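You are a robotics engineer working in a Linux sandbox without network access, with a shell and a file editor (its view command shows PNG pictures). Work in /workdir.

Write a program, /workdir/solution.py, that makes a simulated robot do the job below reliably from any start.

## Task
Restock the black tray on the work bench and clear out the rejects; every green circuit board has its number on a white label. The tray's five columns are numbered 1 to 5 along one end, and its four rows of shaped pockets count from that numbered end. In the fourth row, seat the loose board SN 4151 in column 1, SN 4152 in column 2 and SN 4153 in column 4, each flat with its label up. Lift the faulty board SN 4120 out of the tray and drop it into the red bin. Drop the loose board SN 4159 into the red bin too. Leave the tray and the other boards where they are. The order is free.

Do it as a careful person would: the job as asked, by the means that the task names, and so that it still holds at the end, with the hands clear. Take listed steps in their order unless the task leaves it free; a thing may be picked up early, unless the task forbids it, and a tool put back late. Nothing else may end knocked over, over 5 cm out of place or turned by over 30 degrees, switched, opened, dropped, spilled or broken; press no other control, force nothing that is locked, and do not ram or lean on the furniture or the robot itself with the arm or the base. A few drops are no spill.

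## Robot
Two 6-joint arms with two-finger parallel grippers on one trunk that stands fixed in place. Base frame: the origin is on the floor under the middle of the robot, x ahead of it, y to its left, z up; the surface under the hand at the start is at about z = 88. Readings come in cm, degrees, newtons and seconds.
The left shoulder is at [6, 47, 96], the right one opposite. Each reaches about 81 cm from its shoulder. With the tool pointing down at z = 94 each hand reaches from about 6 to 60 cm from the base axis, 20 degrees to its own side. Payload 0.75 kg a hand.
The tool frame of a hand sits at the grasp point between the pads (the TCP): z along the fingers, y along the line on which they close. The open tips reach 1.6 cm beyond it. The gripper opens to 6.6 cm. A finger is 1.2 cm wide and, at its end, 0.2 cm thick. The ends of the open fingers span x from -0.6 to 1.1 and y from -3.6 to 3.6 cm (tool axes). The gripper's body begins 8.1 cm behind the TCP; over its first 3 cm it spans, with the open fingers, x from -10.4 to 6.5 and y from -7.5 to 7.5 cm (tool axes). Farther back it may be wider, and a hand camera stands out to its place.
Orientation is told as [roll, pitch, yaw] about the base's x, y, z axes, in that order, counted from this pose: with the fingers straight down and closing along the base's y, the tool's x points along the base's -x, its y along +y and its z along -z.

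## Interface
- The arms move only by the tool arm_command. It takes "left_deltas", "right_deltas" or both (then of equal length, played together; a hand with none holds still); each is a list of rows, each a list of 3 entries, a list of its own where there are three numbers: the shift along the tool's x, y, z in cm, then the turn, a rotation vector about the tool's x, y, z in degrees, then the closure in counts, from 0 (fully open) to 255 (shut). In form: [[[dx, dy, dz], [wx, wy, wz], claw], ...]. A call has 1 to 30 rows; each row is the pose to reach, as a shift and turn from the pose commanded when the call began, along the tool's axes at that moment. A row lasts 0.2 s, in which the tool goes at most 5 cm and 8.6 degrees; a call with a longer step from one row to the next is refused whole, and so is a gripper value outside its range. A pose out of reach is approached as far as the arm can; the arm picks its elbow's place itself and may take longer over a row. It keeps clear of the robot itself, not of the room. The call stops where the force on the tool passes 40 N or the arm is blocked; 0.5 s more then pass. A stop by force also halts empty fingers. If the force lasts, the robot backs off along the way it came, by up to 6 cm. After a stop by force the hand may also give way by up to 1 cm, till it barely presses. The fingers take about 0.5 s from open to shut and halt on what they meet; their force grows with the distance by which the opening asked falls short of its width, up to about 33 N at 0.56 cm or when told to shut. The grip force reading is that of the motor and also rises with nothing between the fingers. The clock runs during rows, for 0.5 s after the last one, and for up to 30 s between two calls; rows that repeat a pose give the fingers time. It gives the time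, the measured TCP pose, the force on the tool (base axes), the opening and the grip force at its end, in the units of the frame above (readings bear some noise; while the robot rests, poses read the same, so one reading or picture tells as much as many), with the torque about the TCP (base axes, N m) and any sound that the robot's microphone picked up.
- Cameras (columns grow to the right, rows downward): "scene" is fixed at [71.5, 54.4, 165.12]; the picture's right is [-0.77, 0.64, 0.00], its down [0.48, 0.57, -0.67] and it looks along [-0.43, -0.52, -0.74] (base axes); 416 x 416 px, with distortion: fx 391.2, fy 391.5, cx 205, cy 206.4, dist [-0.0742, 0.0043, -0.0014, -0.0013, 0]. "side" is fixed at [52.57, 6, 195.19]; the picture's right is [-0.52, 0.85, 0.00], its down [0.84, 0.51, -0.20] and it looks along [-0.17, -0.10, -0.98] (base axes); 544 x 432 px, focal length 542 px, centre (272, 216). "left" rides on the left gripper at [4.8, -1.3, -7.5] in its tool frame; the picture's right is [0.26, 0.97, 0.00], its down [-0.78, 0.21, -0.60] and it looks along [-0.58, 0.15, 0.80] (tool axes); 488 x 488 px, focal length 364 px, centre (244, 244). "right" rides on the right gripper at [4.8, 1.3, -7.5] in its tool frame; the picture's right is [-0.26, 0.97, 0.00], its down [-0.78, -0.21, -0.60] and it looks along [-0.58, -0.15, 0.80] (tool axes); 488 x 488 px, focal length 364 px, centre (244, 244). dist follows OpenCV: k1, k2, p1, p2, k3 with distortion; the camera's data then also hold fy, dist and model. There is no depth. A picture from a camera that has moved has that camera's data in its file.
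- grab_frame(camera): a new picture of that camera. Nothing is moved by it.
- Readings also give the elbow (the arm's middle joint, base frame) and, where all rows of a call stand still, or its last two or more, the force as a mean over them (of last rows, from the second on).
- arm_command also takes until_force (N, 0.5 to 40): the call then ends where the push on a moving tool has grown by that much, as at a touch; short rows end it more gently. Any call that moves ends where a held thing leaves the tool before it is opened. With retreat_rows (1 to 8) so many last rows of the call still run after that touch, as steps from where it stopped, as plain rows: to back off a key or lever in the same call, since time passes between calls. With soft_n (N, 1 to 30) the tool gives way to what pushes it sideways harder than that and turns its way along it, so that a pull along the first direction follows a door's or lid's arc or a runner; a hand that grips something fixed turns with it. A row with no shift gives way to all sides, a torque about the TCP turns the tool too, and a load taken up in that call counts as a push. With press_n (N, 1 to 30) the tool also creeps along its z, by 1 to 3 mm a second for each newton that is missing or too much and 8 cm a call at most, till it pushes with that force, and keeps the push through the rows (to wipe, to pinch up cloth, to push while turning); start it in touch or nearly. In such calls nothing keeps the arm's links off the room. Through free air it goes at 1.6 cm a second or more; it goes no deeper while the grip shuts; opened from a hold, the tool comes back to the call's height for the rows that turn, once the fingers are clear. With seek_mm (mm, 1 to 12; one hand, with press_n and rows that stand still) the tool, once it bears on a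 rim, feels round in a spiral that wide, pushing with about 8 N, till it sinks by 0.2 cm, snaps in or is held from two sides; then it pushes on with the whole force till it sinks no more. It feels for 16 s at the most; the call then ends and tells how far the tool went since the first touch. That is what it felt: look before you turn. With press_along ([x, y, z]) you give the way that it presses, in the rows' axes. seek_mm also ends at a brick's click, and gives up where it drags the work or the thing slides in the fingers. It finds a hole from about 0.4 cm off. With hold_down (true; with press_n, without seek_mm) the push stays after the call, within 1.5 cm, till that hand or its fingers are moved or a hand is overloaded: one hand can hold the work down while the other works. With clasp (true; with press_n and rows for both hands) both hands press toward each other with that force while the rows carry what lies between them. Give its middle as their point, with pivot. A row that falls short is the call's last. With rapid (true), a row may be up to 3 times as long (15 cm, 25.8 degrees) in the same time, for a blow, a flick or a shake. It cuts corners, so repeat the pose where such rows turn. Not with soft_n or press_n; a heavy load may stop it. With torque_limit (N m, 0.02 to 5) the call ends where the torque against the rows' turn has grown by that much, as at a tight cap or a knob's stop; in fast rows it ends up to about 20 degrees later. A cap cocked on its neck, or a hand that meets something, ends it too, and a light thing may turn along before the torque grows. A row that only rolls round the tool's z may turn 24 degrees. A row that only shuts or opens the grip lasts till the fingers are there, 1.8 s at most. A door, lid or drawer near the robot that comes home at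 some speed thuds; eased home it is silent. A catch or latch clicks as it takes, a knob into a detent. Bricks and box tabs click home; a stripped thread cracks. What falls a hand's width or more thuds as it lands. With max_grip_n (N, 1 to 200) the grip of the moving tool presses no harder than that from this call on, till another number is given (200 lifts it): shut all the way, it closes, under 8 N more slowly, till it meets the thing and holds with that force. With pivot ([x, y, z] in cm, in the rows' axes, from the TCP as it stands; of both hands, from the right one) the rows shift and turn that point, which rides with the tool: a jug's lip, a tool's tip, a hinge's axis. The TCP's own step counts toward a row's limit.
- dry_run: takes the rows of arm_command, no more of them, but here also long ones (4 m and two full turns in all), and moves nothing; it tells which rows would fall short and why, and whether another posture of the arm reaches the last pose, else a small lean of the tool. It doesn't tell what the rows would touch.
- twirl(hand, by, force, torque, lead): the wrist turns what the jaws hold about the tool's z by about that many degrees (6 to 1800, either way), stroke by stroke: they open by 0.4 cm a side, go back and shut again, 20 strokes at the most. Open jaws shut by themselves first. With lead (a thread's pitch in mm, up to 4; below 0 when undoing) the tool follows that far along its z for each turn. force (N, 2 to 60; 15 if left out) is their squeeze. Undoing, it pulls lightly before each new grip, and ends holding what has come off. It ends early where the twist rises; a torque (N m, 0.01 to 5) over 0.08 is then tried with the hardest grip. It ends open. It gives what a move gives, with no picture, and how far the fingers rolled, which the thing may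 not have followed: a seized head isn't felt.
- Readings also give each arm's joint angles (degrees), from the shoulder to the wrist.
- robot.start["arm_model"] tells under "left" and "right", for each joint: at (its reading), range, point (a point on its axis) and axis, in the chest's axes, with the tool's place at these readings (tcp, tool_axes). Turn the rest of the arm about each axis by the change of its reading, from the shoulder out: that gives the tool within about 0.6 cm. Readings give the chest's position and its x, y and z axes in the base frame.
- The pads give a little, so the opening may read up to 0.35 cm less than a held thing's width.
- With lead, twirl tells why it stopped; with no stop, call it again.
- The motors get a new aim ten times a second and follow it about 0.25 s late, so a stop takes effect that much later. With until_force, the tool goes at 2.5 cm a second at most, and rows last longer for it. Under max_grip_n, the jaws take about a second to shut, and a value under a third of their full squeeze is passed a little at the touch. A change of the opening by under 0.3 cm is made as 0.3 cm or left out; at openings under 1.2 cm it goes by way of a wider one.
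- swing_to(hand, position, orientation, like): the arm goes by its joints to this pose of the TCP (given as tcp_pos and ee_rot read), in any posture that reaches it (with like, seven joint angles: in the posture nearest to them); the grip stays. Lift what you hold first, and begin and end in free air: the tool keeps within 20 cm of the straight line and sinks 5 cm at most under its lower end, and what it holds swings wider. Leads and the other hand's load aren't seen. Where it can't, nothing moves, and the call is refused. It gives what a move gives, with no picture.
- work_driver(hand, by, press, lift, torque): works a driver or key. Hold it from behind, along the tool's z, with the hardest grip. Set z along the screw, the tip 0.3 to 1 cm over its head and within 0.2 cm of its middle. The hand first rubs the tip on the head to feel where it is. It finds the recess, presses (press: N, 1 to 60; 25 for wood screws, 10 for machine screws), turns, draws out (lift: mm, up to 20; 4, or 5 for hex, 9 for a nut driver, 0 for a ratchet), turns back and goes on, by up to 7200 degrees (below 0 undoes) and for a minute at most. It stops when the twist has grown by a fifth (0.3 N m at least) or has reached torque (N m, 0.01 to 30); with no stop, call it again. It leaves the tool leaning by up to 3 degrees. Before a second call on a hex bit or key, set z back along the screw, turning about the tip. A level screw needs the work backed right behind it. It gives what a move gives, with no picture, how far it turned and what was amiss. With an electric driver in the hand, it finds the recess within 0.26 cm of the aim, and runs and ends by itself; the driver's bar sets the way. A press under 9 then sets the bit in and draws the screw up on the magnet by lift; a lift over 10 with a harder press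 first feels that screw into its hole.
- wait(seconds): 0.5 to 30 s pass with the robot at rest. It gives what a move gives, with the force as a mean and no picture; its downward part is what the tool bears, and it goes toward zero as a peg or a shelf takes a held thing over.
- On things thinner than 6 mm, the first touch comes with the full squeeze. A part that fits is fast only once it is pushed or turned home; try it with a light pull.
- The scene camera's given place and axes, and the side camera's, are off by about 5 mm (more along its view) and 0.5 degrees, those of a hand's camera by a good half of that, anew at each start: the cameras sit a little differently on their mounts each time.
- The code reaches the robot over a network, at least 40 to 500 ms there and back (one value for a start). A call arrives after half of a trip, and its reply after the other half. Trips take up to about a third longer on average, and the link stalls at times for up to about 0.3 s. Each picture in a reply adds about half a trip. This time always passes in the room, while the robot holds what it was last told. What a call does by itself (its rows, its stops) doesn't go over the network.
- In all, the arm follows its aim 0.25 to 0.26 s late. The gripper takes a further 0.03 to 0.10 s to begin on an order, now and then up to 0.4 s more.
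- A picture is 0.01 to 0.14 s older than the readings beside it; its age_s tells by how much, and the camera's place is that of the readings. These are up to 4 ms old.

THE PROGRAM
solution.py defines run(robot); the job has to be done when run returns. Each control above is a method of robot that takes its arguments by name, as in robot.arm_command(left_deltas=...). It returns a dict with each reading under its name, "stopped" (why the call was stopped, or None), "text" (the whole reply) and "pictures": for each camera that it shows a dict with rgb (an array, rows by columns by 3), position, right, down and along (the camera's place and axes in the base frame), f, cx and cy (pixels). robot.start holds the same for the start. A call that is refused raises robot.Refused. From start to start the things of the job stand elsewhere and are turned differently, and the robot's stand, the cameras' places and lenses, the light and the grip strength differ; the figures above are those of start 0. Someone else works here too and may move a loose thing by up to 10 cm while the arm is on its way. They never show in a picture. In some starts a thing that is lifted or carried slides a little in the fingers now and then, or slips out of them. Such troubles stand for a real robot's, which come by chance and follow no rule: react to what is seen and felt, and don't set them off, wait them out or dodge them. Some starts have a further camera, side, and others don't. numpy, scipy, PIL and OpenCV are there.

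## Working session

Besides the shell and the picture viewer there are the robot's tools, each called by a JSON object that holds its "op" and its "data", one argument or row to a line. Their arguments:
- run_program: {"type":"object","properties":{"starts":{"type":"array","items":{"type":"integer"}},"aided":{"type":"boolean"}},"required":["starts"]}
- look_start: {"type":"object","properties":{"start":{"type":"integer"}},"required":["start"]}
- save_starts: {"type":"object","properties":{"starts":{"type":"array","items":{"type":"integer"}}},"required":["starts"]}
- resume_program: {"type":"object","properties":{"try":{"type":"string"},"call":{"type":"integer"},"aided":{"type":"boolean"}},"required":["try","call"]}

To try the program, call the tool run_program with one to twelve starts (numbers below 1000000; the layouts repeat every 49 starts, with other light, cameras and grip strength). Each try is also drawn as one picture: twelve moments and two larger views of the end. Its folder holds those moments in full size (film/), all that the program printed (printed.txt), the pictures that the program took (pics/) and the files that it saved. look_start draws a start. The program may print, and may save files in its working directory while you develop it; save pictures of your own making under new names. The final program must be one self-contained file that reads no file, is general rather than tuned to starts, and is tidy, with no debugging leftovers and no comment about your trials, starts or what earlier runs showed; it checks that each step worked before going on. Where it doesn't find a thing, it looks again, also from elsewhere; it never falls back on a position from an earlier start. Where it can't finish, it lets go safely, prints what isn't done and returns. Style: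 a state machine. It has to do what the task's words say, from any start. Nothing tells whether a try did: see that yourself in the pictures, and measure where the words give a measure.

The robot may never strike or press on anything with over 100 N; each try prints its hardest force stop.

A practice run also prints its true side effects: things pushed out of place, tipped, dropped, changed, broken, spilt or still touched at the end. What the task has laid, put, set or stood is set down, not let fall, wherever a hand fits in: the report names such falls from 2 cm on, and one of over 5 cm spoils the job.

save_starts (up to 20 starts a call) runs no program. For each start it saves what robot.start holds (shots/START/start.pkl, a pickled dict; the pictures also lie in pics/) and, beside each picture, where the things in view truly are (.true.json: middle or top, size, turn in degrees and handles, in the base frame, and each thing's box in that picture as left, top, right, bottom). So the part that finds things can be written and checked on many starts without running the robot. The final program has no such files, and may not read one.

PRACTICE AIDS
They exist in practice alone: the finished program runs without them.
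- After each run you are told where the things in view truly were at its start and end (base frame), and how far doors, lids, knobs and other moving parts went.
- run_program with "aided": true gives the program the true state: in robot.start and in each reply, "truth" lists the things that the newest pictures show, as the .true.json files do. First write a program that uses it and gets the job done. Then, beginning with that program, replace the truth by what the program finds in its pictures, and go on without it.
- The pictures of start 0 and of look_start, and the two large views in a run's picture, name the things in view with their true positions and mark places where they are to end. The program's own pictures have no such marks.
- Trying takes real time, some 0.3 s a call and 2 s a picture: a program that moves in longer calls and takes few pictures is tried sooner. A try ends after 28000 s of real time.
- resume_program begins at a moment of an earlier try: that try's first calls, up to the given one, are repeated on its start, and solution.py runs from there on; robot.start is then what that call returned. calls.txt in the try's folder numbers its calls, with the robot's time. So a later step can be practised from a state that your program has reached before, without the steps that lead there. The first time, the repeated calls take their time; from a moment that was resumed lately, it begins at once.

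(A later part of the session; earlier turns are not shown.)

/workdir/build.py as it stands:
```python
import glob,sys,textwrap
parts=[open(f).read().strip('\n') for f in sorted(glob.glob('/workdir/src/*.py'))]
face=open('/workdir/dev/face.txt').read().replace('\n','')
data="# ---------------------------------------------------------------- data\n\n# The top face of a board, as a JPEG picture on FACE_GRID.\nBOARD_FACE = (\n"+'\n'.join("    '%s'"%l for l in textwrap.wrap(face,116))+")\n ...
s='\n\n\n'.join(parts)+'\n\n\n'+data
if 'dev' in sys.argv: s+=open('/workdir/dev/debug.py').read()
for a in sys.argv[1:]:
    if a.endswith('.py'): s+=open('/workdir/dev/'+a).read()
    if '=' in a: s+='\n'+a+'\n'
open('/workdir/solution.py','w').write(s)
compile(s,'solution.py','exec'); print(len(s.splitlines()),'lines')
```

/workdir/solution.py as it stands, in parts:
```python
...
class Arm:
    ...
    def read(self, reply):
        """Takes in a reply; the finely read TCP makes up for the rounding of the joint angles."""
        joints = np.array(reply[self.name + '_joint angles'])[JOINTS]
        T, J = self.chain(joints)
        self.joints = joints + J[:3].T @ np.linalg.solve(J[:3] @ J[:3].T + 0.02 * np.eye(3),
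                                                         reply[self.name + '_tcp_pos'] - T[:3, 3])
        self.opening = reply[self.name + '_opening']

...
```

```bash
cd /workdir && sed -n 300,600p src/70_job.py
```

```text
        """Looks at the board's destination while the hand is still empty, and chooses the arm and the grip."""
        scene, order = self.scene, self.order
        order.tries += 1
        if order.home is None:
            order.home = self.board.place
        if np.any(np.greater(gap(order.tried_at, self.board.pose), (2.5, 20))):
            order.tried_at, order.failures = self.board.pose, []
        if order.destination == BIN:
            seen_with_board = scene.tray_fix
            if scene.bin is None or not self.measure_bin(self.nearest_arm(scene.bin[:3, 3])):
                raise Setback('the bin is not in sight')
            scene.tray_fix = seen_with_board
            self.grip = next((grip for grip in self.free_grips(scene.bin[:3, 3])
                              if place_in_bin(scene, grip.arm, inv(grip.tool), grip.opening) is not None), None)
        else:
            self.grip = plan_grip(scene, self.arms, self.board.pose, self.seat_of(order), order.failures)
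        self.direct = self.grip is not None
        self.grip = self.grip or next(self.free_grips(order.home), None)
        if self.grip is None:
            return self.drag
        if self.direct and order.destination != BIN:
            self.view_pocket(self.grip.arm, self.grip.tool)
            view = self.look_from(self.arm, self.seat_of(order) @ self.grip.tool)
            self.preview = scene.tray_fix
            if scene.pocket_of(self.board) != order.destination and level_distance(self.board.place, self.seat_of(order)[:3, 3]) > 9:
                if view.green_area(self.seat_of(order), 4.2, 2.5) > 5:
                    scene.scan(self.arm, view)
                    raise Setback('the pocket is not empty')
        return self.approach

    def free_grips(self, point):
        """Each arm's best grip with no regard to a pocket; first that of the arm nearer to this point."""
        for arm in sorted(self.arms, key=lambda arm: arm is not self.nearest_arm(point)):
            yield from filter(None, [plan_grip(self.scene, [arm], self.board.pose, None, self.order.failures)])

    def view_pocket(self, arm, hold):
        """Measures the tray from above the order's pocket; `hold` is the tool's pose in the board's frame."""
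        for height, offset in ((13, 0), (17, 25), (21, -25)):
            target = self.seat_of(self.order)
            view = self.look_at(arm, target[:3, 3], CRUISE + height, yaw_of(target @ hold) + 180 + offset)
            if not self.scene.tray_seen:
                self.scene.search_tray(arm, view, self.scene.search(view))
            if self.scene.tray_seen:
                return
        raise Setback('the pocket is not in sight')

    def approach(self):
        """Brings the fingers over the board, which may not be in full view from up there."""
        scene, board, planned = self.scene, self.board, self.board.pose
        arm = self.use(self.grip.arm)
        arm.set_opening(FULL_OPENING)
        view = self.look_from(arm, backed(planned, 2.8) @ self.grip.tool)
        gone = not scene.watch(arm, view, board) and scene.finder.share(view, view.clear, inv(view.camera) @ planned) > 0.55
        if gone or np.any(np.greater(gap(planned, board.pose), (1.2, 9))):
            raise Setback('the board is no longer where it was')
        if scene.tray_seen:
            self.grip = shape_grip(scene, arm, self.grip.way, board.pose, self.seat_of(self.order) if self.direct else None) or self.grip
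        arm.set_opening(self.grip.opening)
        return self.take

    def take(self):
        """Lowers the fingers to the grip, checking by eye at each stage, and closes them."""
        scene, arm, board, order, grip = self.scene, self.arm, self.board, self.order, self.grip
        planned = board.pose
        order.failures.append(grip.way)
        for distance, tolerance in ((2.8, 0.5), (1.1, 0.16), (0, 0.2)):
            for attempt in range(5):
                arm.settle(backed(board.pose, distance) @ grip.tool, TIP, tolerance / 2)
                if not scene.watch(arm, scene.look(arm), board):
                    raise Setback('the board is out of sight')
                if np.any(np.greater(gap(planned, board.pose), (1.2, 10))):
                    if distance > 1:
                        order.failures.pop()
                    raise Setback('the board has moved')
                error = arm.miss(arm.within_reach(backed(board.pose, distance) @ grip.tool, FULL_REACH), TIP)[0]
                if arm.touching and (distance or np.linalg.norm(error) > 0.35):
                    raise Setback('a finger has met something')
                if arm.touching or np.linalg.norm(error) < tolerance * (1 + 0.25 * attempt):
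                    break
            else:
                raise Setback('the fingers do not get to the grip')
        if board.number != order.number and (board.number is not None or order.lost_at is None):
            raise Setback('the label reads differently from close by')
        arm.set_opening(0)
        if abs(arm.opening - grip.way.width) > 0.5:
            raise Setback(f'the fingers closed to {arm.opening} cm')
        order.failures.pop()
        scene.boards.remove(board)
        arm.load, arm.way = inv(arm.tool) @ board.pose, grip.way
        self.taken_from, self.mishaps = board.pose, 0
        if board.place[2] < scene.bench + 2 and not scene.in_bin(board):
            self.spots.append(board.place[:2])
        return self.lift

    def lift(self):
        arm = self.arm
        arm.move(raised(arm.tool, 2), 0.3)
        self.scene.look(arm)
        if self.direct:
            return self.carry_to_bin if self.order.destination == BIN else self.carry_to_pocket
        return self.turn_over if upturned(arm.way.frame) and tilt_of(arm.load) < 145 else self.lay_aside

    # -- states: changing the grip

    def drag(self):
        """Draws a board that the fingers can't get round away from the walls."""
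        arm = self.use(self.nearest_arm(self.board.place))
        plan = plan_drag(self.scene, arm, self.board)
        if plan is None:
            self.order.tries += 2
            raise Setback('the fingers have no room at the board')
        tool, shifts = plan
        arm.travel(tool)
        arm.set_opening(0)
        arm.settle(raised(tool, 0.6), TIP, 0.3)
        self.lose(self.board.place + np.sum(shifts, axis=0))
        for shift in shifts:
            arm.wipe(shift)
        arm.move(raised(arm.tool, 3), 0.5)
        return self.choose

    def turn_over(self):
        """Turns a board that has landed on its face label up again."""
        scene, arm = self.scene, self.arm
        for stage in (self.use(arm).travel, lambda T: arm.settle(T, PIVOT, 0.25)):
            plan = turning_path(scene, arm)
            if plan is None:
                return self.lay_aside
            path, load = plan
            stage(path[0])
            scene.look(arm)
        arm.trace(path[1:], 0.4)
        arm.load = load
        arm.rise()
        scene.look(arm)
        if tilt_of(arm.load) < 145:
            raise Setback('the board has not turned over')
        return self.lay_aside

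    def lay_aside(self):
        """Sets the board down where it can be taken anew, or else where it lay; if that keeps failing, lets it go."""
        arm = self.arm
        if self.mishaps <= MAX_MISHAPS + 1:
            goal = place_aside(self.scene, arm, self.spots)
            if goal is None:
                lowest = apply(self.taken_from, BOARD_BOX)[:, 2].min()
                goal = holding(arm, arm.load, flat(*self.taken_from[:2, 3], lowest + 0.3, yaw_of(self.taken_from)))
            self.use(arm).travel(goal)
            arm.settle(raised(goal, 1.6), arm.load[:3, 3], 0.2)
            arm.move(raised(arm.tool, -1.5), 0.3)
        self.let_go(0.4)
        return self.choose if self.setbacks < MAX_SETBACKS else self.finish

    # -- states: seating

    def carry_to_pocket(self):
        scene, arm = self.scene, self.arm
        if self.mishaps:
            self.view_pocket(arm, inv(arm.load))
        else:
            scene.tray_fix = self.preview
        self.use(arm).travel(self.seat_of(self.order) @ inv(arm.load))
        scene.look(arm)
        return self.line_up

    def load_errors(self, target):
        """How far the held board's corners are from those of a board at this pose, along its axes."""
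        return apply(inv(target) @ self.arm.tool @ self.arm.load, BOARD_CORNERS) - BOARD_CORNERS

    def aim(self, height):
        """The pose for the held board at this height over its seat; it leaves the outer finger a little more room."""
        return self.seat_of(self.order) @ flat(0.08, 0, height, 0)

    def line_up(self):
        """Brings the board level and in line with the pocket's rim, just above it."""
        arm = self.arm
        for height, sideways, upright, tolerance in ((3.2, 0.5, 0.6, 0.3), (1.75, 0.1, 0.35, 0.08)):
            for attempt in range(6):
                arm.settle(self.aim(height) @ inv(arm.load), arm.load[:3, 3], tolerance)
                self.scene.look(arm)
                errors = np.abs(self.load_errors(self.aim(height)))
                if errors[:, :2].max() < sideways + 0.02 * attempt and errors[:, 2].max() < upright + 0.05 * attempt:
                    break
            else:
                raise Setback('the board does not line up with the pocket')
        return self.insert

    def insert(self):
        """Lowers the board into the pocket, as far as the fingers have room."""
        scene, arm, opening = self.scene, self.arm, self.arm.way.width + 2 * RELEASE_GAP
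        for lowest in np.arange(0, 0.95, 0.1):
            if np.all(room(scene, arm, self.aim(lowest) @ inv(arm.load), opening) > ROOM_NEEDED - (0, 0, 1, 1)):
                break
        else:
            self.mishaps = MAX_MISHAPS
            raise Setback('the board is held in a way that does not suit the pocket')
        errors, R = self.load_errors(self.aim(0)), (self.aim(0) @ inv(arm.load))[:3, :3]
        for height in (max(0.55, lowest), lowest, lowest):
            if errors[:, 2].min() > height + 0.25:
                arm.settle(pose(R, self.aim(height)[:3, 3] - R @ arm.load[:3, 3]), arm.load[:3, 3], 0.2)
                scene.look(arm)
                errors = self.load_errors(self.aim(0))
                if np.abs(errors[:, :2]).max() > 0.5 or np.ptp(errors[:, 2]) > 0.8:
                    raise Setback('the board has met the rim of the pocket')
        if errors[:, 2].min() > lowest + 0.45:
            raise Setback('the board does not go into the pocket')
        return self.release

    def let_go(self, gap_each_side):
        """Opens the fingers a little and lifts them clear."""
        arm = self.arm
        self.board.fix = Fix(arm, arm.joints, inv(arm.mount) @ arm.load)
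        self.scene.boards.append(self.board)
        arm.load = None
        arm.set_opening(self.arm.way.width + 2 * gap_each_side)
        arm.move(raised(arm.tool, 2), 0.3)
        arm.rise()

    def release(self):
        scene, arm = self.scene, self.arm
        self.let_go(RELEASE_GAP)
        if not scene.watch(arm, scene.look(arm), self.board) or not scene.seated(self.board, self.order.destination):
            raise Setback('the board is not seen to be seated')
        self.order.done = True
        return self.choose

    # -- states: discarding

    def place_in_bin(self):
        goal = place_in_bin(self.scene, self.arm, self.arm.load, self.arm.way.width + 1)
        if goal is None:
            raise Setback('the bin is out of reach')
        return goal

    def carry_to_bin(self):
        scene, arm = self.scene, self.arm
        if not (scene.bin_sure and bin_is_at(self.look_from(arm, self.place_in_bin()), scene.bin)):
            if not self.measure_bin(arm, yaw_of(arm.tool) + 180):
                raise Setback('the bin is not in sight')
            arm.travel(self.place_in_bin())
        return self.drop

    def drop(self):
        scene, arm = self.scene, self.arm
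        arm.settle(self.place_in_bin(), TIP, 0.5)
        self.let_go(0.5)
        scene.boards.remove(self.board)
        if scene.look(arm).green_area(raised(scene.bin, 1), *BIN_INNER) < 8:
            self.lose(scene.bin[:3, 3])
            raise Setback('the board is not seen in the bin')
        self.order.done = True
        self.back_in_bin |= upturned(self.board.pose)
        return self.choose

    # -- states: trouble and the end

    def recover(self):
        arm = self.arm
        if arm is None:
            return self.make_room if self.setbacks < 3 else None
        if arm.load is not None and arm.opening < EMPTY:
            self.lose(apply(arm.tool, arm.load[:3, 3]))
        if arm.load is not None:
            self.mishaps += 1
            return self.lift if self.mishaps < MAX_MISHAPS and self.setbacks < MAX_SETBACKS else self.lay_aside
        if arm.claw == 255:
            arm.set_opening(max(arm.opening + 0.6, 2.2))
        arm.move(arm.within_reach(raised(arm.tool, 3)), 0.5)
        arm.rise()
        if self.setbacks >= MAX_SETBACKS:
            return self.finish
        return self.choose if self.calibrated else self.locate_tray

    def review(self):
        """Looks once more at each seated board."""
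        for order in self.orders:
            if order.done and order.destination != BIN and not order.reviewed and order.tries < MAX_TRIES:
                order.done, order.reviewed, self.board = False, True, order.board
                return self.inspect
        return self.finish

    def finish(self):
        if self.arm:
            self.park(self.arm)
        return None


def run(robot):
    Job(robot).run()
```

```bash
cd /workdir && cat dev/debug.py && cat dev/drop.py && ls runs | tail -30
```

```text
# ================= development only =================
import pickle, time, sys, traceback
np.set_printoptions(precision=2, suppress=True, linewidth=220)
_LOG = open('log.txt', 'w'); _REC = []; _ST = {'truth': None, 'state': '', 't': 0, 'n': 0, 'calls': 0}
def log(*a):
    print('%4d %6.1f' % (_ST['calls'], _ST['t']), *a, file=_LOG, flush=True)
class _Spy:
    def __init__(s, r): s.r = r; s.start = r.start; s.Refused = r.Refused
    def __getattr__(s, name):
        def call(**kw):
            rep = getattr(s.r, name)(**kw)
            _ST['calls'] += 1
            _ST['t'] = rep.get('time_s', _ST['t'])
            if name == 'grab_frame':
                _ST['truth'] = rep.get('truth'); _ST['pic'] = rep['pictures'][kw['camera']]
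            if rep.get('stopped'): log('STOPPED', rep['stopped'])
            _ST['rep'] = rep
            return rep
        return call
def _way(I): return min(WAYS, key=lambda w: gap(w.frame @ pose(downward(0, 0)), I)[1] + 10 * np.linalg.norm(apply(I, TIP)[:2] - w.frame[:2, 3]))
def _wn(w): return [k for k, x in enumerate(WAYS) if x is w][0]
def _rel(I, w=None):
    w = w or (_ST['job'].grip.way if _ST['job'].grip and _ST['state'] not in ('inspect', 'peer') else _way(I)); J = inv(w.frame) @ I
    return '%s w%d%s' % (apply(J, TIP), _wn(w), turn_vector(downward(0, 0).T @ J[:3, :3]).round(1))
def _fmt(T): return '%s rpy%s' % (T[:3, 3], Rotation.from_matrix(T[:3, :3]).as_euler('xyz', degrees=True).round(1))
_look = Scene.look
def _look2(self, arm):
    err = None; view = None; before = self.tray if self.tray_fix else None; load0 = arm.load
    try:
        view = _look(self, arm)
    except Setback as e:
        err = e
    _ST['n'] += 1
    cv2.imwrite('p%03d.png' % _ST['n'], _ST['pic']['rgb'][..., ::-1])
    _REC.append(dict(n=_ST['n'], state=_ST['state'], arm=arm.name, joints=arm.joints, offsets=arm.offsets, tool=arm.tool, mount=arm.mount, opening=arm.opening, load=arm.load, load0=load0,
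                     tray0=before, tray=self.tray if self.tray_fix else None, tray_seen=self.tray_seen, bin=self.bin, bench=self.bench, boards=[(b.pose, b.number) for b in self.boards],
                     pic={k: v for k, v in _ST['pic'].items() if k != 'rgb'}, truth=_ST['truth'], calls=_ST['calls']))
    s = '  p%d %s tcp%s op%.2f' % (_ST['n'], arm.name[0], arm.tool[:3, 3], arm.opening)
    if self.tray_seen and before is not None:
        pt = apply(inv(before), arm.tool[:3, 3]) * (1, 1, 0); d = inv(before) @ self.tray
        L = spread(-pt, 1, 0) ; M = np.c_[np.eye(3), -np.cross(np.eye(3), pt)]
        s += ' tray d%s %.2f sd%s' % (apply(d, pt) - pt, gap(before, self.tray)[1], np.sqrt(np.diag(M @ self.tray_fix.covariance @ M.T)))
    if arm.load is not None and not err:
        I = inv(arm.load); s += ' tip@board%s' % _rel(I) + (' UNSEEN' if arm.load is load0 else '')
    log(s, err or '')
    if err: raise err
    return view
Scene.look = _look2
_watch = Scene.watch
def _watch2(self, arm, view, board):
    b = board.pose; ok = _watch(self, arm, view, board); I = inv(board.pose) @ arm.tool
    log('    watch', ok, board.number, _fmt(board.pose), 'd%.2f' % gap(b, board.pose)[0], 'tip', _rel(I))
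    return ok
Scene.watch = _watch2
_scan = Scene.scan
def _scan2(self, arm, view):
    _scan(self, arm, view)
    log('    scan', [(tuple(b.pose[:3, 3].round(1).tolist()), round(yaw_of(b.pose)), round(tilt_of(b.pose)), b.number) for b in self.boards if not self.pocket_of(b)], [self.pocket_of(b) for b in self.boards if self.pocket_of(b)])
Scene.scan = _scan2
_spot = Scene.spot_bin
def _spot2(self, view):
    r = _spot(self, view)
    if self.bin is not None: log('    bin', r, self.bin_sure, self.bin[:2, 3], round(yaw_of(self.bin)))
    return r
Scene.spot_bin = _spot2
_cal = Scene.calibrate
def _cal2(self):
    r = _cal(self)
    if r is not None and len(self.tray_fixes) in (5, 10): log('    cal', self.arms[0].offsets, self.arms[1].offsets, '%.2f' % self.bench, 'rms %.2f' % np.sqrt(np.mean(r[16:] ** 2)), _fmt(self.tray), [a.mount[:3, 3] - MOUNTS[a.name][:3, 3] for a in self.arms])
Scene.calibrate = _cal2
_le = Job.load_errors
def _le2(self, target):
    e = _le(self, target)
    log('    errors h%.2f' % (inv(self.seat_of(self.order)) @ target)[2, 3], 'mean', e[[0, 1, 2]].mean(0), 'max', np.abs(e).max(0), 'zmin %.2f' % e[:, 2].min())
    return e
Job.load_errors = _le2
_plan = plan_grip
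def plan_grip(scene, arms, board, target, *a):
    g = _plan(scene, arms, board, target, *a)
    log('    grip', g and (g.arm.name, '%.1f %.2f' % (g.cost, g.opening), _rel(g.tool, g.way), room(scene, g.arm, board @ g.tool, g.opening)))
    return g
_ap = Job.approach
def approach(self):
    r = _ap(self); g = self.grip
    log('    regrip', round(g.cost, 1), round(g.opening, 2), _rel(g.tool, g.way), room(self.scene, g.arm, self.board.pose @ g.tool, g.opening), 'in pocket', (inv(self.scene.tray @ seat(4, 5)) @ self.board.pose)[:3, 3])
    return r
Job.approach = approach
_fm = fit_mount
def fit_mount(views, mount):
    m = _fm(views, mount); log('    mount', len(views), m if m is None else (m[:3, 3] - mount[:3, 3], turn_vector(inv(mount) @ m))); return m
_ga = View.green_area
def _ga2(self, *a):
    r = _ga(self, *a); log('    green %.1f' % r); return r
View.green_area = _ga2
_bia = bin_is_at
def bin_is_at(view, T):
    e = BinEvidence([view], T[2, 3], T[:2, 3]); r = _bia(view, T); log('    bin_is_at', r, e.red_area, e.mismatch((*T[:2, 3], yaw_of(T)))); return r
_play = Arm.play
def _play2(self, path):
    q0, s0 = self.joints, self.slack
    _play(self, path)
    if VERBOSE: log('      play n%d' % len(path), path[-1] - q0, 'err', self.joints - path[-1], 's0', s0, 'xyz', self.tool[:3, 3] - self.tool_at(path[-1])[:3, 3])
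Arm.play = _play2
VERBOSE = True
def _wrap_state(name):
    f = getattr(Job, name)
    def g(self):
        _ST['state'] = name; log(name.upper(), self.order.number if self.order else '')
        try:
            return f(self)
        except Setback as e:
            log('SETBACK', name, e); raise
    g.__name__ = name
    setattr(Job, name, g)
for _n in 'make_room check_cameras locate_tray calibrate seek search inspect peer line_up prepare approach take lift carry_to_pocket insert release carry_to_bin drop recover put_back review finish turn_over lay_aside drag'.split():
    if hasattr(Job, _n): _wrap_state(_n)
def run(robot):
    t = time.time()
    try:
        _ST['job'] = Job(_Spy(robot)); _ST['job'].run()
    except Exception:
        log(traceback.format_exc()); print(traceback.format_exc()[-600:])
    finally:
        pickle.dump(_REC, open('rec.pkl', 'wb'))
        print('pics', _ST['n'], 'calls', _ST['calls'], 'sim %.0f' % _ST['t'], 'real %.0f' % (time.time() - t))
_wipe = Arm.wipe
def _wipe2(self, shift):
    a = self.tool[:3, 3]; _wipe(self, shift); log('    wipe', shift, a, self.tool[:3, 3], _ST['rep'][self.name + '_ft_force'], _ST['rep']['text'][:200].replace('\n', ' '))
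Arm.wipe = _wipe2

# ================= emulated drops (development only) =================
_DROP = {'rng': None, 'count': {}, 'job': None}
_cmd = Arm.command
def _cmd2(self, rows, **kw):
    job = _DROP['job']
    if self.load is not None and _ST['state'] in ('carry_to_pocket', 'carry_to_bin') and _DROP['count'].get(job.order.number, 0) < DROPS:
        origin = self.chain(self.joints + self.slack)[0]
        for k in range(1, len(rows) - 2):
            speed = np.linalg.norm((origin[:3, :3] @ np.subtract(rows[k][0], rows[k - 1][0]))[:2])
            if _DROP['rng'].random() < HAZARD * (0.15 + min(speed, 1)):
                _DROP['count'][job.order.number] = _DROP['count'].get(job.order.number, 0) + 1
                claw = round(255 * (1 - (self.opening + 0.5) / FULL_OPENING))
                self.read(self.robot.arm_command(**{self.name + '_deltas': rows[:k] + [[r[0], r[1], claw] for r in rows[k:k + 3]]}))
                self.read(self.robot.arm_command(**{self.name + '_deltas': [[[0, 0, 0], [0, 0, 0], 255]] * 4}))
                self.slack = np.zeros(6)
                log('DROPPED', job.order.number, apply(self.tool, self.load[:3, 3]))
                raise Setback('(drop)')
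    _cmd(self, rows, **kw)
Arm.command = _cmd2
_init = Job.__init__
def _init2(self, robot):
    _init(self, robot); _DROP['job'] = self
    _DROP['rng'] = np.random.default_rng(int(abs(sum(robot.start['left_tcp_pos']) * 1000)) + SALT)
Job.__init__ = _init2
MAX_SETBACKS = 40
012_start14
012_start15
012_start2
012_start23
012_start27
012_start31
012_start33
012_start36
012_start6
012_start9
013_start12
014_start23
015_start33
016_start27
017_start54
017_start56
017_start59
017_start65
017_start67
017_start70
017_start73
017_start78
017_start81
017_start82
017_start86
017_start87
018_start67
019_start82
020_start82
021_start59
```

```bash
cd /workdir && cat runs/020_start82/printed.txt | tail -20; wc -l runs/020_start82/log.txt; grep -n -i -E "setback|STATE|drag|plan" runs/020_start82/log.txt | cut -c1-200 | head -120
```

```text
Setback in take: something is in the left hand's way
Setback in take: something is in the left hand's way
Setback in lift: the left arm was stopped: stopped in row 4 (left hand): the held thing left the tool; the commanded pose is now the measured one
Setback in take: the fingers closed to 1.57 cm
The job is done.
pics 62 calls 235 sim 1603 real 1246
342 runs/020_start82/log.txt
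91:  60 1164.8 DRAG 4120
135:  92 1262.6 SETBACK take something is in the left hand's way
171: 117 1319.9 SETBACK take something is in the left hand's way
217: 150 1384.6 SETBACK lift the left arm was stopped: stopped in row 4 (left hand): the held thing left the tool; the commanded pose is now the measured one
239: 162 1417.0 DRAG 4120
281: 193 1507.2 SETBACK take the fingers closed to 1.57 cm
```

```bash
cd /workdir && sed -n 80,342p runs/020_start82/log.txt | grep -v "play n" | cut -c1-230
```

```text
  57 1156.5   p21 l tcp[32.95  7.75 99.03] op6.58 tray d[-0.01  0.05 -0.05] 0.11 sd[0.03 0.03 0.07] 
  57 1156.5     watch True None [32.64 11.38 88.93] rpy[-179.6    4.4   -1.6] d0.11 tip [ 0.39 -1.86  9.09] w11[-4.2 19.7 -0.6]
  57 1156.5 PREPARE 4120
  60 1164.8   p22 l tcp[ 33.    20.73 111.23] op6.58 
  60 1164.8     bin True True [28.79 20.53] 2
  60 1164.8     grip None
  60 1164.8     grip None
  60 1164.8     grip None
  60 1164.8     grip None
  60 1164.8 DRAG 4120
  65 1198.9     wipe (12, 0, 0) [32.82 11.92 91.35] [44.5  11.91 90.33] [-16.7, 12.9, 7.5] time_s: 1198.9 left_tcp_pos: [44.47, 11.95, 90.92] left_ee_rot: [-2.0, -2.6, -85.5] left_ft_force: [-16.7, 12.9, 7.5] left_mean force: [-16
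  66 1205.5     wipe (0, 3, 0) [44.5  11.91 90.33] [44.55 14.47 90.36] [15.1, -14.7, 7.1] time_s: 1205.5 left_tcp_pos: [44.5, 14.48, 90.93] left_ee_rot: [-2.8, -2.1, -85.7] left_ft_force: [15.1, -14.7, 7.1] left_mean force: [14.26
  67 1207.8 SEEK 4120
  71 1215.1   p23 l tcp[ 38.27  15.64 109.25] op6.61 tray d[-0.   -0.    0.06] 0.20 sd[0.04 0.04 0.07] 
  71 1215.1     scan [((43.9, 13.9, 89.0), 0, 175, None)] [(2, 4), (3, 4), (4, 3), (4, 4), (2, 1), (3, 5), (2, 5), (2, 3)]
  71 1215.1 INSPECT 4120
  73 1222.6   p24 l tcp[ 42.34  12.15 100.43] op6.61 tray d[-0.03  0.03 -0.01] 0.05 sd[0.03 0.04 0.06] 
  73 1222.6     watch True None [43.98 13.84 88.89] rpy[180.    4.7  -0. ] d0.17 tip [-1.22 -3.73 10.27] w11[-15.3  10.5   1.3]
  73 1222.6 PREPARE 4120
  76 1231.3   p25 l tcp[ 33.    20.57 111.07] op6.61 
  76 1231.3     bin False False [28.85 20.61] 2
  79 1239.6   p26 l tcp[ 28.75  16.42 111.03] op6.61 tray d[ 0.01 -0.07  0.1 ] 0.13 sd[0.06 0.06 0.13] 
  79 1239.6     bin True True [28.83 20.74] 2
  79 1239.6     grip ('left', '0.5 5.10', '[ 0.   -0.01  0.  ] w6[ 4.4  0.7 -0. ]', array([0.95, 1.57, 8.98, 6.89]))
  79 1239.6 APPROACH 4120
  82 1248.3   p27 l tcp[41.84 15.02 99.32] op6.61 
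  82 1248.3     watch True None [44.   13.87 88.86] rpy[-179.5    4.1    0. ] d0.05 tip [-0.41  0.14  9.02] w6[ 4.7  1.6 -0.2]
  83 1250.2     regrip 0.5 5.1 [ 0.   -0.01  0.  ] w6[ 4.4  0.7 -0. ] [0.92 1.57 8.95 6.94] in pocket [ 8.97 11.12 -2.3 ]
  83 1250.2 TAKE 4120
  85 1253.2   p28 l tcp[41.93 14.93 93.06] op5.10 
  85 1253.2     watch True None [43.98 13.83 88.85] rpy[-179.9    4.1   -0.1] d0.05 tip [0.17 0.04 2.8 ] w6[4.  0.6 0.1]
  89 1257.9   p29 l tcp[41.63 14.96 91.2 ] op5.10 
  89 1257.9     watch True None [43.96 13.83 88.83] rpy[-179.8    3.9   -0. ] d0.03 tip [0.03 0.06 0.95] w6[4.4 0.6 0. ]
  92 1262.6 SETBACK take something is in the left hand's way
  92 1262.6 RECOVER 4120
  94 1267.9 INSPECT 4120
  99 1279.5   p30 l tcp[42.19 11.92 99.79] op6.61 tray d[ 0.01 -0.02  0.02] 0.04 sd[0.02 0.03 0.04] 
  99 1279.5     watch True None [44.03 13.73 88.91] rpy[-179.9    4.6    1.4] d0.15 tip [-1.15 -3.91  9.59] w11[-15.1  10.7   2.9]
  99 1279.5 PREPARE 4120
 102 1288.2   p31 l tcp[ 32.95  20.74 111.06] op6.61 
 102 1288.2     bin True True [28.78 20.58] 3
 102 1288.2     grip ('left', '12.8 5.09', '[-0.    0.01  0.  ] w7[-5.9 -2.  -0.1]', array([0.94, 1.6 , 7.94, 7.32]))
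 102 1288.2 APPROACH 4120
 106 1303.9   p32 l tcp[41.02 14.89 99.32] op6.61 
 106 1303.9     watch True None [44.11 13.81 88.82] rpy[-179.9    4.4    1.4] d0.15 tip [ 0.66 -0.05  8.97] w7[-5.7 -2.7 -0.1]
 107 1305.7     regrip 12.8 5.09 [-0.    0.01  0.  ] w7[-5.9 -2.  -0.1] [1.   1.64 7.87 7.41] in pocket [ 9.07 11.08 -2.37]
 107 1305.7 TAKE 4120
 109 1308.8   p33 l tcp[41.09 14.93 92.99] op5.10 
 109 1308.8     watch True None [44.13 13.77 88.8 ] rpy[-179.9    4.7    1.4] d0.05 tip [ 0.12 -0.13  2.66] w7[-5.7 -1.7 -0.1]
 114 1314.8   p34 l tcp[41.1  14.77 91.51] op5.10 
 114 1314.8     watch True None [44.13 13.76 88.77] rpy[-179.9    4.8    1.3] d0.03 tip [0.03 0.01 1.21] w7[-4.8 -2.8 -0.2]
 117 1319.9 SETBACK take something is in the left hand's way
 117 1319.9 RECOVER 4120
 119 1325.2 INSPECT 4120
 123 1335.0   p35 l tcp[42.29 11.82 99.83] op6.61 tray d[ 0.01  0.03 -0.03] 0.04 sd[0.02 0.03 0.04] 
 123 1335.0     watch True None [44.04 13.77 88.88] rpy[-179.9    4.7    1.4] d0.14 tip [-0.99 -3.83  9.65] w11[-15.8   9.6   1.8]
 123 1335.0 PREPARE 4120
 126 1343.7   p36 l tcp[ 32.81  20.52 111.15] op6.61 
 126 1343.7     bin True True [28.52 20.69] 2
 126 1343.7     grip ('left', '30.8 5.11', '[-0.    0.01  0.01] w7[-5.9 -1.5 -0.1]', array([0.95, 1.63, 7.98, 7.48]))
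 126 1343.7 APPROACH 4120
 130 1359.4   p37 l tcp[40.99 14.76 99.29] op6.61 
 130 1359.4     watch True None [44.12 13.83 88.82] rpy[180.    4.4   1.5] d0.11 tip [0.7  0.1  8.94] w7[-5.5 -2.3  0.2]
 131 1361.2     regrip 30.8 5.11 [-0.    0.01  0.01] w7[-5.9 -1.5 -0.1] [1.   1.65 7.93 7.59] in pocket [ 9.07 11.07 -2.33]
 131 1361.2 TAKE 4120
 133 1364.2   p38 l tcp[41.16 14.91 93.15] op5.10 
 133 1364.2     watch True None [44.12 13.78 88.78] rpy[-179.9    4.7    1.4] d0.07 tip [ 0.05 -0.08  2.86] w7[-5.9 -1.4 -0.1]
 140 1372.6   p39 l tcp[40.94 14.88 91.14] op5.10 
 140 1372.6     watch True None [44.14 13.76 88.75] rpy[-180.     4.8    1.4] d0.04 tip [ 0.12 -0.05  0.87] w7[-6.9 -1.1 -0.2]
 144 1376.5   p40 l tcp[41.11 14.87 91.47] op5.10 
 144 1376.5     watch True None [44.14 13.75 88.77] rpy[180.    4.8   1.3] d0.03 tip [-0.03 -0.04  1.18] w7[-6.7 -0.8 -0. ]
 148 1381.0   p41 l tcp[40.96 14.83 90.19] op5.10 
 148 1381.0     watch True None [44.11 13.75 88.76] rpy[-180.     4.7    1.4] d0.03 tip [-0.02  0.01 -0.08] w7[-7.6 -0.5  0.1]
 149 1382.9 LIFT 4120
 150 1384.6 STOPPED stopped in row 4 (left hand): the held thing left the tool; the commanded pose is now the measured one
 150 1384.6 SETBACK lift the left arm was stopped: stopped in row 4 (left hand): the held thing left the tool; the commanded pose is now the measured one
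 150 1384.6 RECOVER 4120
 153 1391.1 SEEK 4120
 157 1401.0   p42 l tcp[ 37.66  15.13 108.96] op6.58 tray d[-0.   -0.03 -0.  ] 0.02 sd[0.04 0.04 0.06] 
 157 1401.0     scan [((44.3, 11.8, 89.1), 17, 174, None)] [(2, 4), (3, 4), (4, 3), (4, 4), (2, 1), (2, 5), (2, 3), (3, 5)]
 157 1401.0 INSPECT 4120
 159 1409.1   p43 l tcp[ 42.02  11.7  101.18] op6.58 tray d[ 0.05  0.01 -0.02] 0.16 sd[0.05 0.05 0.07] 
 159 1409.1     watch True None [44.4  11.75 88.95] rpy[180.    5.   16.7] d0.23 tip [-3.21 -4.44 10.79] w11[-17.4  -1.    2.3]
 159 1409.1 PREPARE 4120
 162 1417.0   p44 l tcp[ 32.62  20.68 111.21] op6.58 
 162 1417.0     bin True True [28.17 20.48] 0
 162 1417.0     grip None
 162 1417.0     grip None
 162 1417.0     grip None
 162 1417.0     grip None
 162 1417.0 DRAG 4120
 167 1453.8     wipe (0, 3, 0) [44.2  12.27 91.28] [44.09 14.88 90.38] [13.8, -15.0, 7.8] time_s: 1453.8 left_tcp_pos: [44.04, 14.89, 90.95] left_ee_rot: [-2.6, -2.9, -86.3] left_ft_force: [13.8, -15.0, 7.8] left_mean force: [14.1
 168 1456.0 SEEK 4120
 172 1463.4   p45 l tcp[ 38.46  15.71 109.19] op6.61 tray d[-0.01 -0.01  0.05] 0.12 sd[0.04 0.04 0.07] 
 172 1463.4     scan [((44.2, 14.4, 89.2), 17, 175, None)] [(2, 4), (3, 4), (4, 3), (4, 4), (2, 1), (2, 5), (2, 3), (3, 5)]
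 172 1463.4 INSPECT 4120
 174 1471.0   p46 l tcp[ 42.86  13.51 100.97] op6.61 tray d[ 0.01  0.03 -0.06] 0.11 sd[0.05 0.05 0.06] 
 174 1471.0     watch True None [44.31 14.35 88.93] rpy[-179.8    5.    16.6] d0.27 tip [-2.39 -3.82 10.68] w11[-15.4   3.9   1.6]
 174 1471.0 PREPARE 4120
 177 1478.5   p47 l tcp[ 32.46  20.47 111.18] op6.61 
 177 1478.5     bin True True [28.33 20.71] 2
 177 1478.5     grip ('left', '19.8 6.58', '[0.   0.13 0.03] w8[ 4.9 -5.4  0.2]', array([0.11, 1.06, 8.32, 4.99]))
 177 1478.5 APPROACH 4120
 179 1483.8   p48 l tcp[47.29 15.84 99.45] op6.61 
 179 1483.8     watch True None [44.31 14.33 88.82] rpy[-179.8    4.8   16.8] d0.11 tip [-0.54  0.48  9.58] w8[ 4.9 -4.7  0.1]
 180 1485.5     regrip 19.8 6.58 [0.   0.13 0.03] w8[ 4.9 -5.4  0.2] [0.09 1.05 8.19 5.08] in pocket [ 9.2  11.57 -2.29]
 180 1485.5 TAKE 4120
 183 1490.1   p49 l tcp[47.29 15.56 92.61] op6.61 
 183 1490.1     watch True None [44.28 14.31 88.77] rpy[-179.8    4.2   16.8] d0.07 tip [0.   0.2  2.79] w8[ 4.9 -4.2  0.1]
 189 1497.5   p50 l tcp[47.21 15.51 90.98] op6.61 
 189 1497.5     watch True None [44.27 14.29 88.77] rpy[-179.7    4.2   16.8] d0.02 tip [0.06 0.16 1.16] w8[ 5.6 -4.6 -0. ]
 192 1500.8   p51 l tcp[47.07 15.5  89.84] op6.61 
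 192 1500.8     watch True None [44.27 14.28 88.78] rpy[-179.8    3.9   16.7] d0.02 tip [ 0.01  0.19 -0.01] w8[ 6.1 -4.5  0.1]
 193 1507.2 SETBACK take the fingers closed to 1.57 cm
 193 1507.2 RECOVER 4120
 196 1514.1 INSPECT 4120
 200 1524.7   p52 l tcp[ 42.55  13.39 100.25] op6.61 tray d[0.01 0.   0.03] 0.04 sd[0.04 0.04 0.05] 
 200 1524.7     watch False None [44.27 14.28 88.78] rpy[-179.8    3.9   16.7] d0.00 tip [-2.42 -3.85 10.14] w11[-14.3   4.5   1.9]
 200 1524.7     scan [((44.3, 12.8, 88.9), 10, 175, None)] [(2, 4), (3, 4), (4, 3), (4, 4), (2, 1), (2, 5), (2, 3), (3, 5)]
 200 1524.7 INSPECT 4120
 202 1530.2   p53 l tcp[ 42.9   13.58 100.79] op6.61 tray d[-0.01  0.02 -0.01] 0.09 sd[0.07 0.07 0.09] 
 202 1530.2     watch True None [44.27 12.77 88.91] rpy[180.    4.7   9.7] d0.03 tip [ 0.85  0.33 10.46] w6[ -3.6 -10.5  60.8]
 202 1530.2 PREPARE 4120
 204 1535.3   p54 l tcp[ 32.46  20.76 111.43] op6.61 
 204 1535.3     bin True True [28.14 20.56] 0
 204 1535.3     grip ('left', '52.6 4.64', '[ 0.   -0.08  0.06] w7[ -6.5 -12.8  -0.7]', array([0.01, 0.72, 6.52, 4.76]))
 204 1535.3 APPROACH 4120
 208 1551.3   p55 l tcp[41.68 13.62 99.55] op6.61 tray d[ 0.01  0.08 -0.08] 0.37 sd[0.07 0.12 0.15] 
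 208 1551.3     watch True None [44.34 12.85 88.8 ] rpy[-179.9    4.3    9.9] d0.16 tip [ 0.4  -0.1   9.24] w7[ -6.4 -13.4  -0.7]
 209 1553.3     regrip 23.7 4.71 [ 0.   -0.11  0.07] w7[ -6.3 -12.1  -0.7] [-0.04  0.68  6.57  4.98] in pocket [ 9.25  9.97 -2.23]
 209 1553.3 TAKE 4120
 211 1556.3   p56 l tcp[41.62 13.72 93.01] op4.70 
 211 1556.3     watch True None [44.34 12.8  88.76] rpy[-179.9    4.6    9.8] d0.06 tip [-0.07 -0.26  2.74] w7[ -6.  -11.8  -0.8]
 213 1558.5   p57 l tcp[41.35 13.53 91.27] op4.70 
 213 1558.5     watch True None [44.36 12.79 88.77] rpy[-179.8    4.5    9.8] d0.03 tip [ 0.11 -0.1   0.97] w7[ -7.1 -12.   -0.5]
 217 1562.5   p58 l tcp[41.46 13.59 91.3 ] op4.70 
 217 1562.5     watch True None [44.35 12.81 88.75] rpy[-179.8    4.7    9.8] d0.03 tip [ 0.02 -0.08  1.03] w7[ -8.2 -12.8  -0.6]
 221 1566.8   p59 l tcp[41.38 13.67 90.17] op4.70 
 221 1566.8     watch True None [44.35 12.8  88.74] rpy[-179.9    4.6    9.8] d0.02 tip [-0.02 -0.17 -0.09] w7[ -8.4 -12.5  -0.5]
 222 1568.6 LIFT 4120
 224 1570.9   p60 l tcp[41.23 13.74 91.26] op3.77 tip@board[ 0.01  0.12 -0.11] w7[ -9.2 -12.3  -0.9] 
 224 1570.9 CARRY_TO_BIN 4120
 227 1578.2   p61 l tcp[ 25.26  19.92 100.34] op3.74 tip@board[ 0.04  0.14 -0.14] w7[ -9.3 -12.6  -1. ] 
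 227 1578.2     bin_is_at True 26.75 0.75
 227 1578.2 DROP 4120
 232 1588.2   p62 l tcp[25.28 20.14 99.8 ] op4.84 
 232 1588.2     green 11.3
 232 1588.2 REVIEW 4120
 232 1588.2 FINISH 4120
```

```bash
cd /workdir && sed -n 124,137p runs/020_start82/log.txt | cut -c1-230; sed -n 160,172p runs/020_start82/log.txt | cut -c1-230; grep -c "in the .* hand's way" runs/0{09,10,11,12,17}*/printed.txt | grep -v ":0"
```

```text
  84 1253.2       play n10 [  0.49   1.47   9.45  -0.67 -11.44  -1.15] err [-0.08  0.22 -0.31 -0.13  0.09 -0.25] s0 [-0.03  0.66  0.3   0.11 -0.2   0.14] xyz [ 0.15  0.02 -0.04]
  85 1253.2   p28 l tcp[41.93 14.93 93.06] op5.10 
  85 1253.2     watch True None [43.98 13.83 88.85] rpy[-179.9    4.1   -0.1] d0.05 tip [0.17 0.04 2.8 ] w6[4.  0.6 0.1]
  86 1255.4       play n5 [ 0.    0.    3.33  0.68 -3.81 -0.42] err [ 0.13  0.13 -0.09 -0.07  0.12 -0.58] s0 [ 0.2   0.68  0.3  -0.07 -0.2   0.05] xyz [-0.07 -0.06 -0.07]
  87 1256.7       play n1 [ 0.    0.    0.    0.   -0.18  0.63] err [-0.02  0.    0.19  0.09 -0.13  0.27] s0 [ 0.07  0.55  0.3   0.2  -0.2   0.2 ] xyz [-0.04  0.02 -0.09]
  88 1257.9       play n1 [ 0.    0.    0.   -0.22  0.   -0.19] err [ 0.01  0.01  0.02 -0.18 -0.04  0.09] s0 [ 0.09  0.55  0.11  0.11 -0.07 -0.07] xyz [ 0.03  0.04 -0.03]
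  89 1257.9   p29 l tcp[41.63 14.96 91.2 ] op5.10 
  89 1257.9     watch True None [43.96 13.83 88.83] rpy[-179.8    3.9   -0. ] d0.03 tip [0.03 0.06 0.95] w6[4.4 0.6 0. ]
  90 1259.7       play n3 [ 0.    0.    1.89  0.39 -2.55 -0.32] err [-0.14 -0.27 -0.53 -0.1   0.3   0.02] s0 [ 0.08  0.53  0.09 -0.02 -0.03 -0.2 ] xyz [ 0.24 -0.01  0.48]
  91 1261.2       play n2 [ 0.    0.    1.01  0.45 -0.9  -0.33] err [-0.01 -0.48 -0.24 -0.17 -0.05 -0.07] s0 [ 0.2  0.8  0.3  0.2 -0.2 -0.2] xyz [ 0.18 -0.06  0.51]
  92 1262.6       play n2 [ 0.    0.    1.04  0.24 -0.93  0.  ] err [ 0.   -0.77  0.2  -0.04 -0.63 -0.  ] s0 [ 0.2   0.9   0.3   0.2  -0.15 -0.13] xyz [ 0.16 -0.11  0.55]
  92 1262.6 SETBACK take something is in the left hand's way
  92 1262.6 RECOVER 4120
  93 1264.8       play n6 [-0.   -1.67 -3.23 -0.2   4.86  0.64] err [ 0.11  1.53  1.03  0.2  -0.35 -0.14] s0 [ 0.2   0.9   0.1   0.2   0.2  -0.13] xyz [-0.45  0.17 -1.79]
 109 1308.8   p33 l tcp[41.09 14.93 92.99] op5.10 
 109 1308.8     watch True None [44.13 13.77 88.8 ] rpy[-179.9    4.7    1.4] d0.05 tip [ 0.12 -0.13  2.66] w7[-5.7 -1.7 -0.1]
 110 1311.0       play n5 [ 0.    1.89  0.    0.31 -0.63 -0.16] err [ 0.06  0.11  0.28  0.26 -0.31  0.06] s0 [ 0.14  0.9  -0.17  0.16  0.04 -0.15] xyz [-0.11 -0.08 -0.22]
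 111 1312.2       play n1 [ 0.    0.   -0.47 -0.41  0.45  0.  ] err [ 0.02  0.06  0.42  0.02 -0.21 -0.1 ] s0 [ 0.08  0.79 -0.3  -0.06  0.11 -0.2 ] xyz [-0.12  0.07 -0.25]
 112 1313.6       play n1 [ 0.    0.   -0.51  0.    0.31  0.  ] err [ 0.02 -0.01 -0.18 -0.09  0.41 -0.  ] s0 [ 0.06  0.74 -0.3  -0.2   0.2  -0.1 ] xyz [-0.04  0.04  0.1 ]
 113 1314.8       play n1 [ 0.    0.    0.    0.   -0.17  0.27] err [-0.    0.03 -0.02  0.    0.09 -0.07] s0 [ 0.03  0.74 -0.12 -0.11 -0.2  -0.1 ] xyz [-0.02  0.01 -0.01]
 114 1314.8   p34 l tcp[41.1  14.77 91.51] op5.10 
 114 1314.8     watch True None [44.13 13.76 88.77] rpy[-179.9    4.8    1.3] d0.03 tip [0.03 0.01 1.21] w7[-4.8 -2.8 -0.2]
 115 1316.8       play n4 [ 0.    0.    2.39  0.24 -3.13 -0.47] err [-0.22  0.03 -0.89 -0.05  0.21 -0.33] s0 [ 0.04  0.72 -0.1  -0.11 -0.2   0.2 ] xyz [ 0.42 -0.09  0.41]
 116 1318.5       play n3 [0.   0.   0.79 0.55 0.   0.  ] err [-0.04 -0.44 -0.07 -0.13 -0.42  0.  ] s0 [ 0.2   0.69  0.3   0.2  -0.2   0.13] xyz [ 0.22 -0.08  0.38]
 117 1319.9       play n2 [ 0.    0.    0.92  0.28 -0.7  -0.25] err [-0.08 -0.61  0.14 -0.   -0.59 -0.35] s0 [0.2  0.9  0.3  0.2  0.2  0.13] xyz [ 0.2  -0.06  0.43]
 117 1319.9 SETBACK take something is in the left hand's way
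 117 1319.9 RECOVER 4120
runs/009_start10/printed.txt:1
runs/009_start31/printed.txt:4
runs/009_start7/printed.txt:3
runs/010_start5/printed.txt:1
runs/010_start9/printed.txt:1
runs/012_start14/printed.txt:1
runs/012_start36/printed.txt:1
runs/012_start9/printed.txt:2
runs/017_start59/printed.txt:3
```

```bash
cd /workdir && cp -r src src_021 && python3 build.py && awk '{ if (length($0) > 128) print FILENAME": "FNR": "length($0) }' src/*.py && cat > dev/unused.py <<'E'
import ast,collections
src=open('/workdir/solution.py').read(); t=ast.parse(src)
loads=collections.Counter(); defs=set(); attr_store=set(); attr_load=collections.Counter()
for n in ast.walk(t):
    if isinstance(n,ast.Name) and isinstance(n.ctx,ast.Load): loads[n.id]+=1
    if isinstance(n,ast.Attribute):
        if isinstance(n.ctx,ast.Load): attr_load[n.attr]+=1
        else: attr_store.add(n.attr)
for n in t.body:
    if isinstance(n,(ast.FunctionDef,ast.ClassDef)):
        if not loads[n.name]: print('unused',n.name)
        if isinstance(n,ast.ClassDef):
            for m in n.body:
                if isinstance(m,ast.FunctionDef) and not m.name.startswith('__') and not attr_load[m.name]: print('unused method',n.name,m.name)
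    if isinstance(n,ast.Assign):
        for x in ast.walk(n):
            if isinstance(x,ast.Name) and isinstance(x.ctx,ast.Store) and not loads[x.id]: print('unused const',x.id)
    if isinstance(n,(ast.Import,ast.ImportFrom)):
        for a in n.names:
            if not loads[a.asname or a.name]: print('unused import',a.name)
print('attrs never read',[a for a in attr_store if not attr_load[a]])
for f in ast.walk(t):
    if isinstance(f,ast.FunctionDef):
        st={x.id for x in ast.walk(f) if isinstance(x,ast.Name) and isinstance(x.ctx,ast.Store)}|{a.arg for a in f.args.args}
        ld={x.id for x in ast.walk(f) if isinstance(x,ast.Name) and isinstance(x.ctx,ast.Load)}
        u=st-ld-{'_','self'}
        if u: print(f.name,u)
E
python3 dev/unused.py; cat dev/ed.py
```

```text
2082 lines
src/28_label.py: 12: 129
src/28_label.py: 15: 129
src/30_board.py: 119: 135
src/30_board.py: 154: 135
src/45_bin.py: 70: 135
src/47_tester.py: 19: 134
src/60_scene.py: 76: 139
src/60_scene.py: 87: 142
src/60_scene.py: 100: 141
src/60_scene.py: 166: 129
src/65_grip.py: 143: 134
src/70_job.py: 205: 129
src/70_job.py: 324: 133
src/70_job.py: 356: 137
unused run
attrs never read []
search_patches {'count'}
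def sub(f,a,b,n=1):
    f='/workdir/'+f; s=open(f).read(); assert s.count(a)>=1,(f,a); assert n==0 or s.count(a)==n,(f,a,s.count(a)); open(f,'w').write(s.replace(a,b))
def between(f,a,b,new):
    f='/workdir/'+f; s=open(f).read(); i=s.index(a); j=s.index(b,i) if b else len(s); open(f,'w').write(s[:i]+new+s[j:])
```

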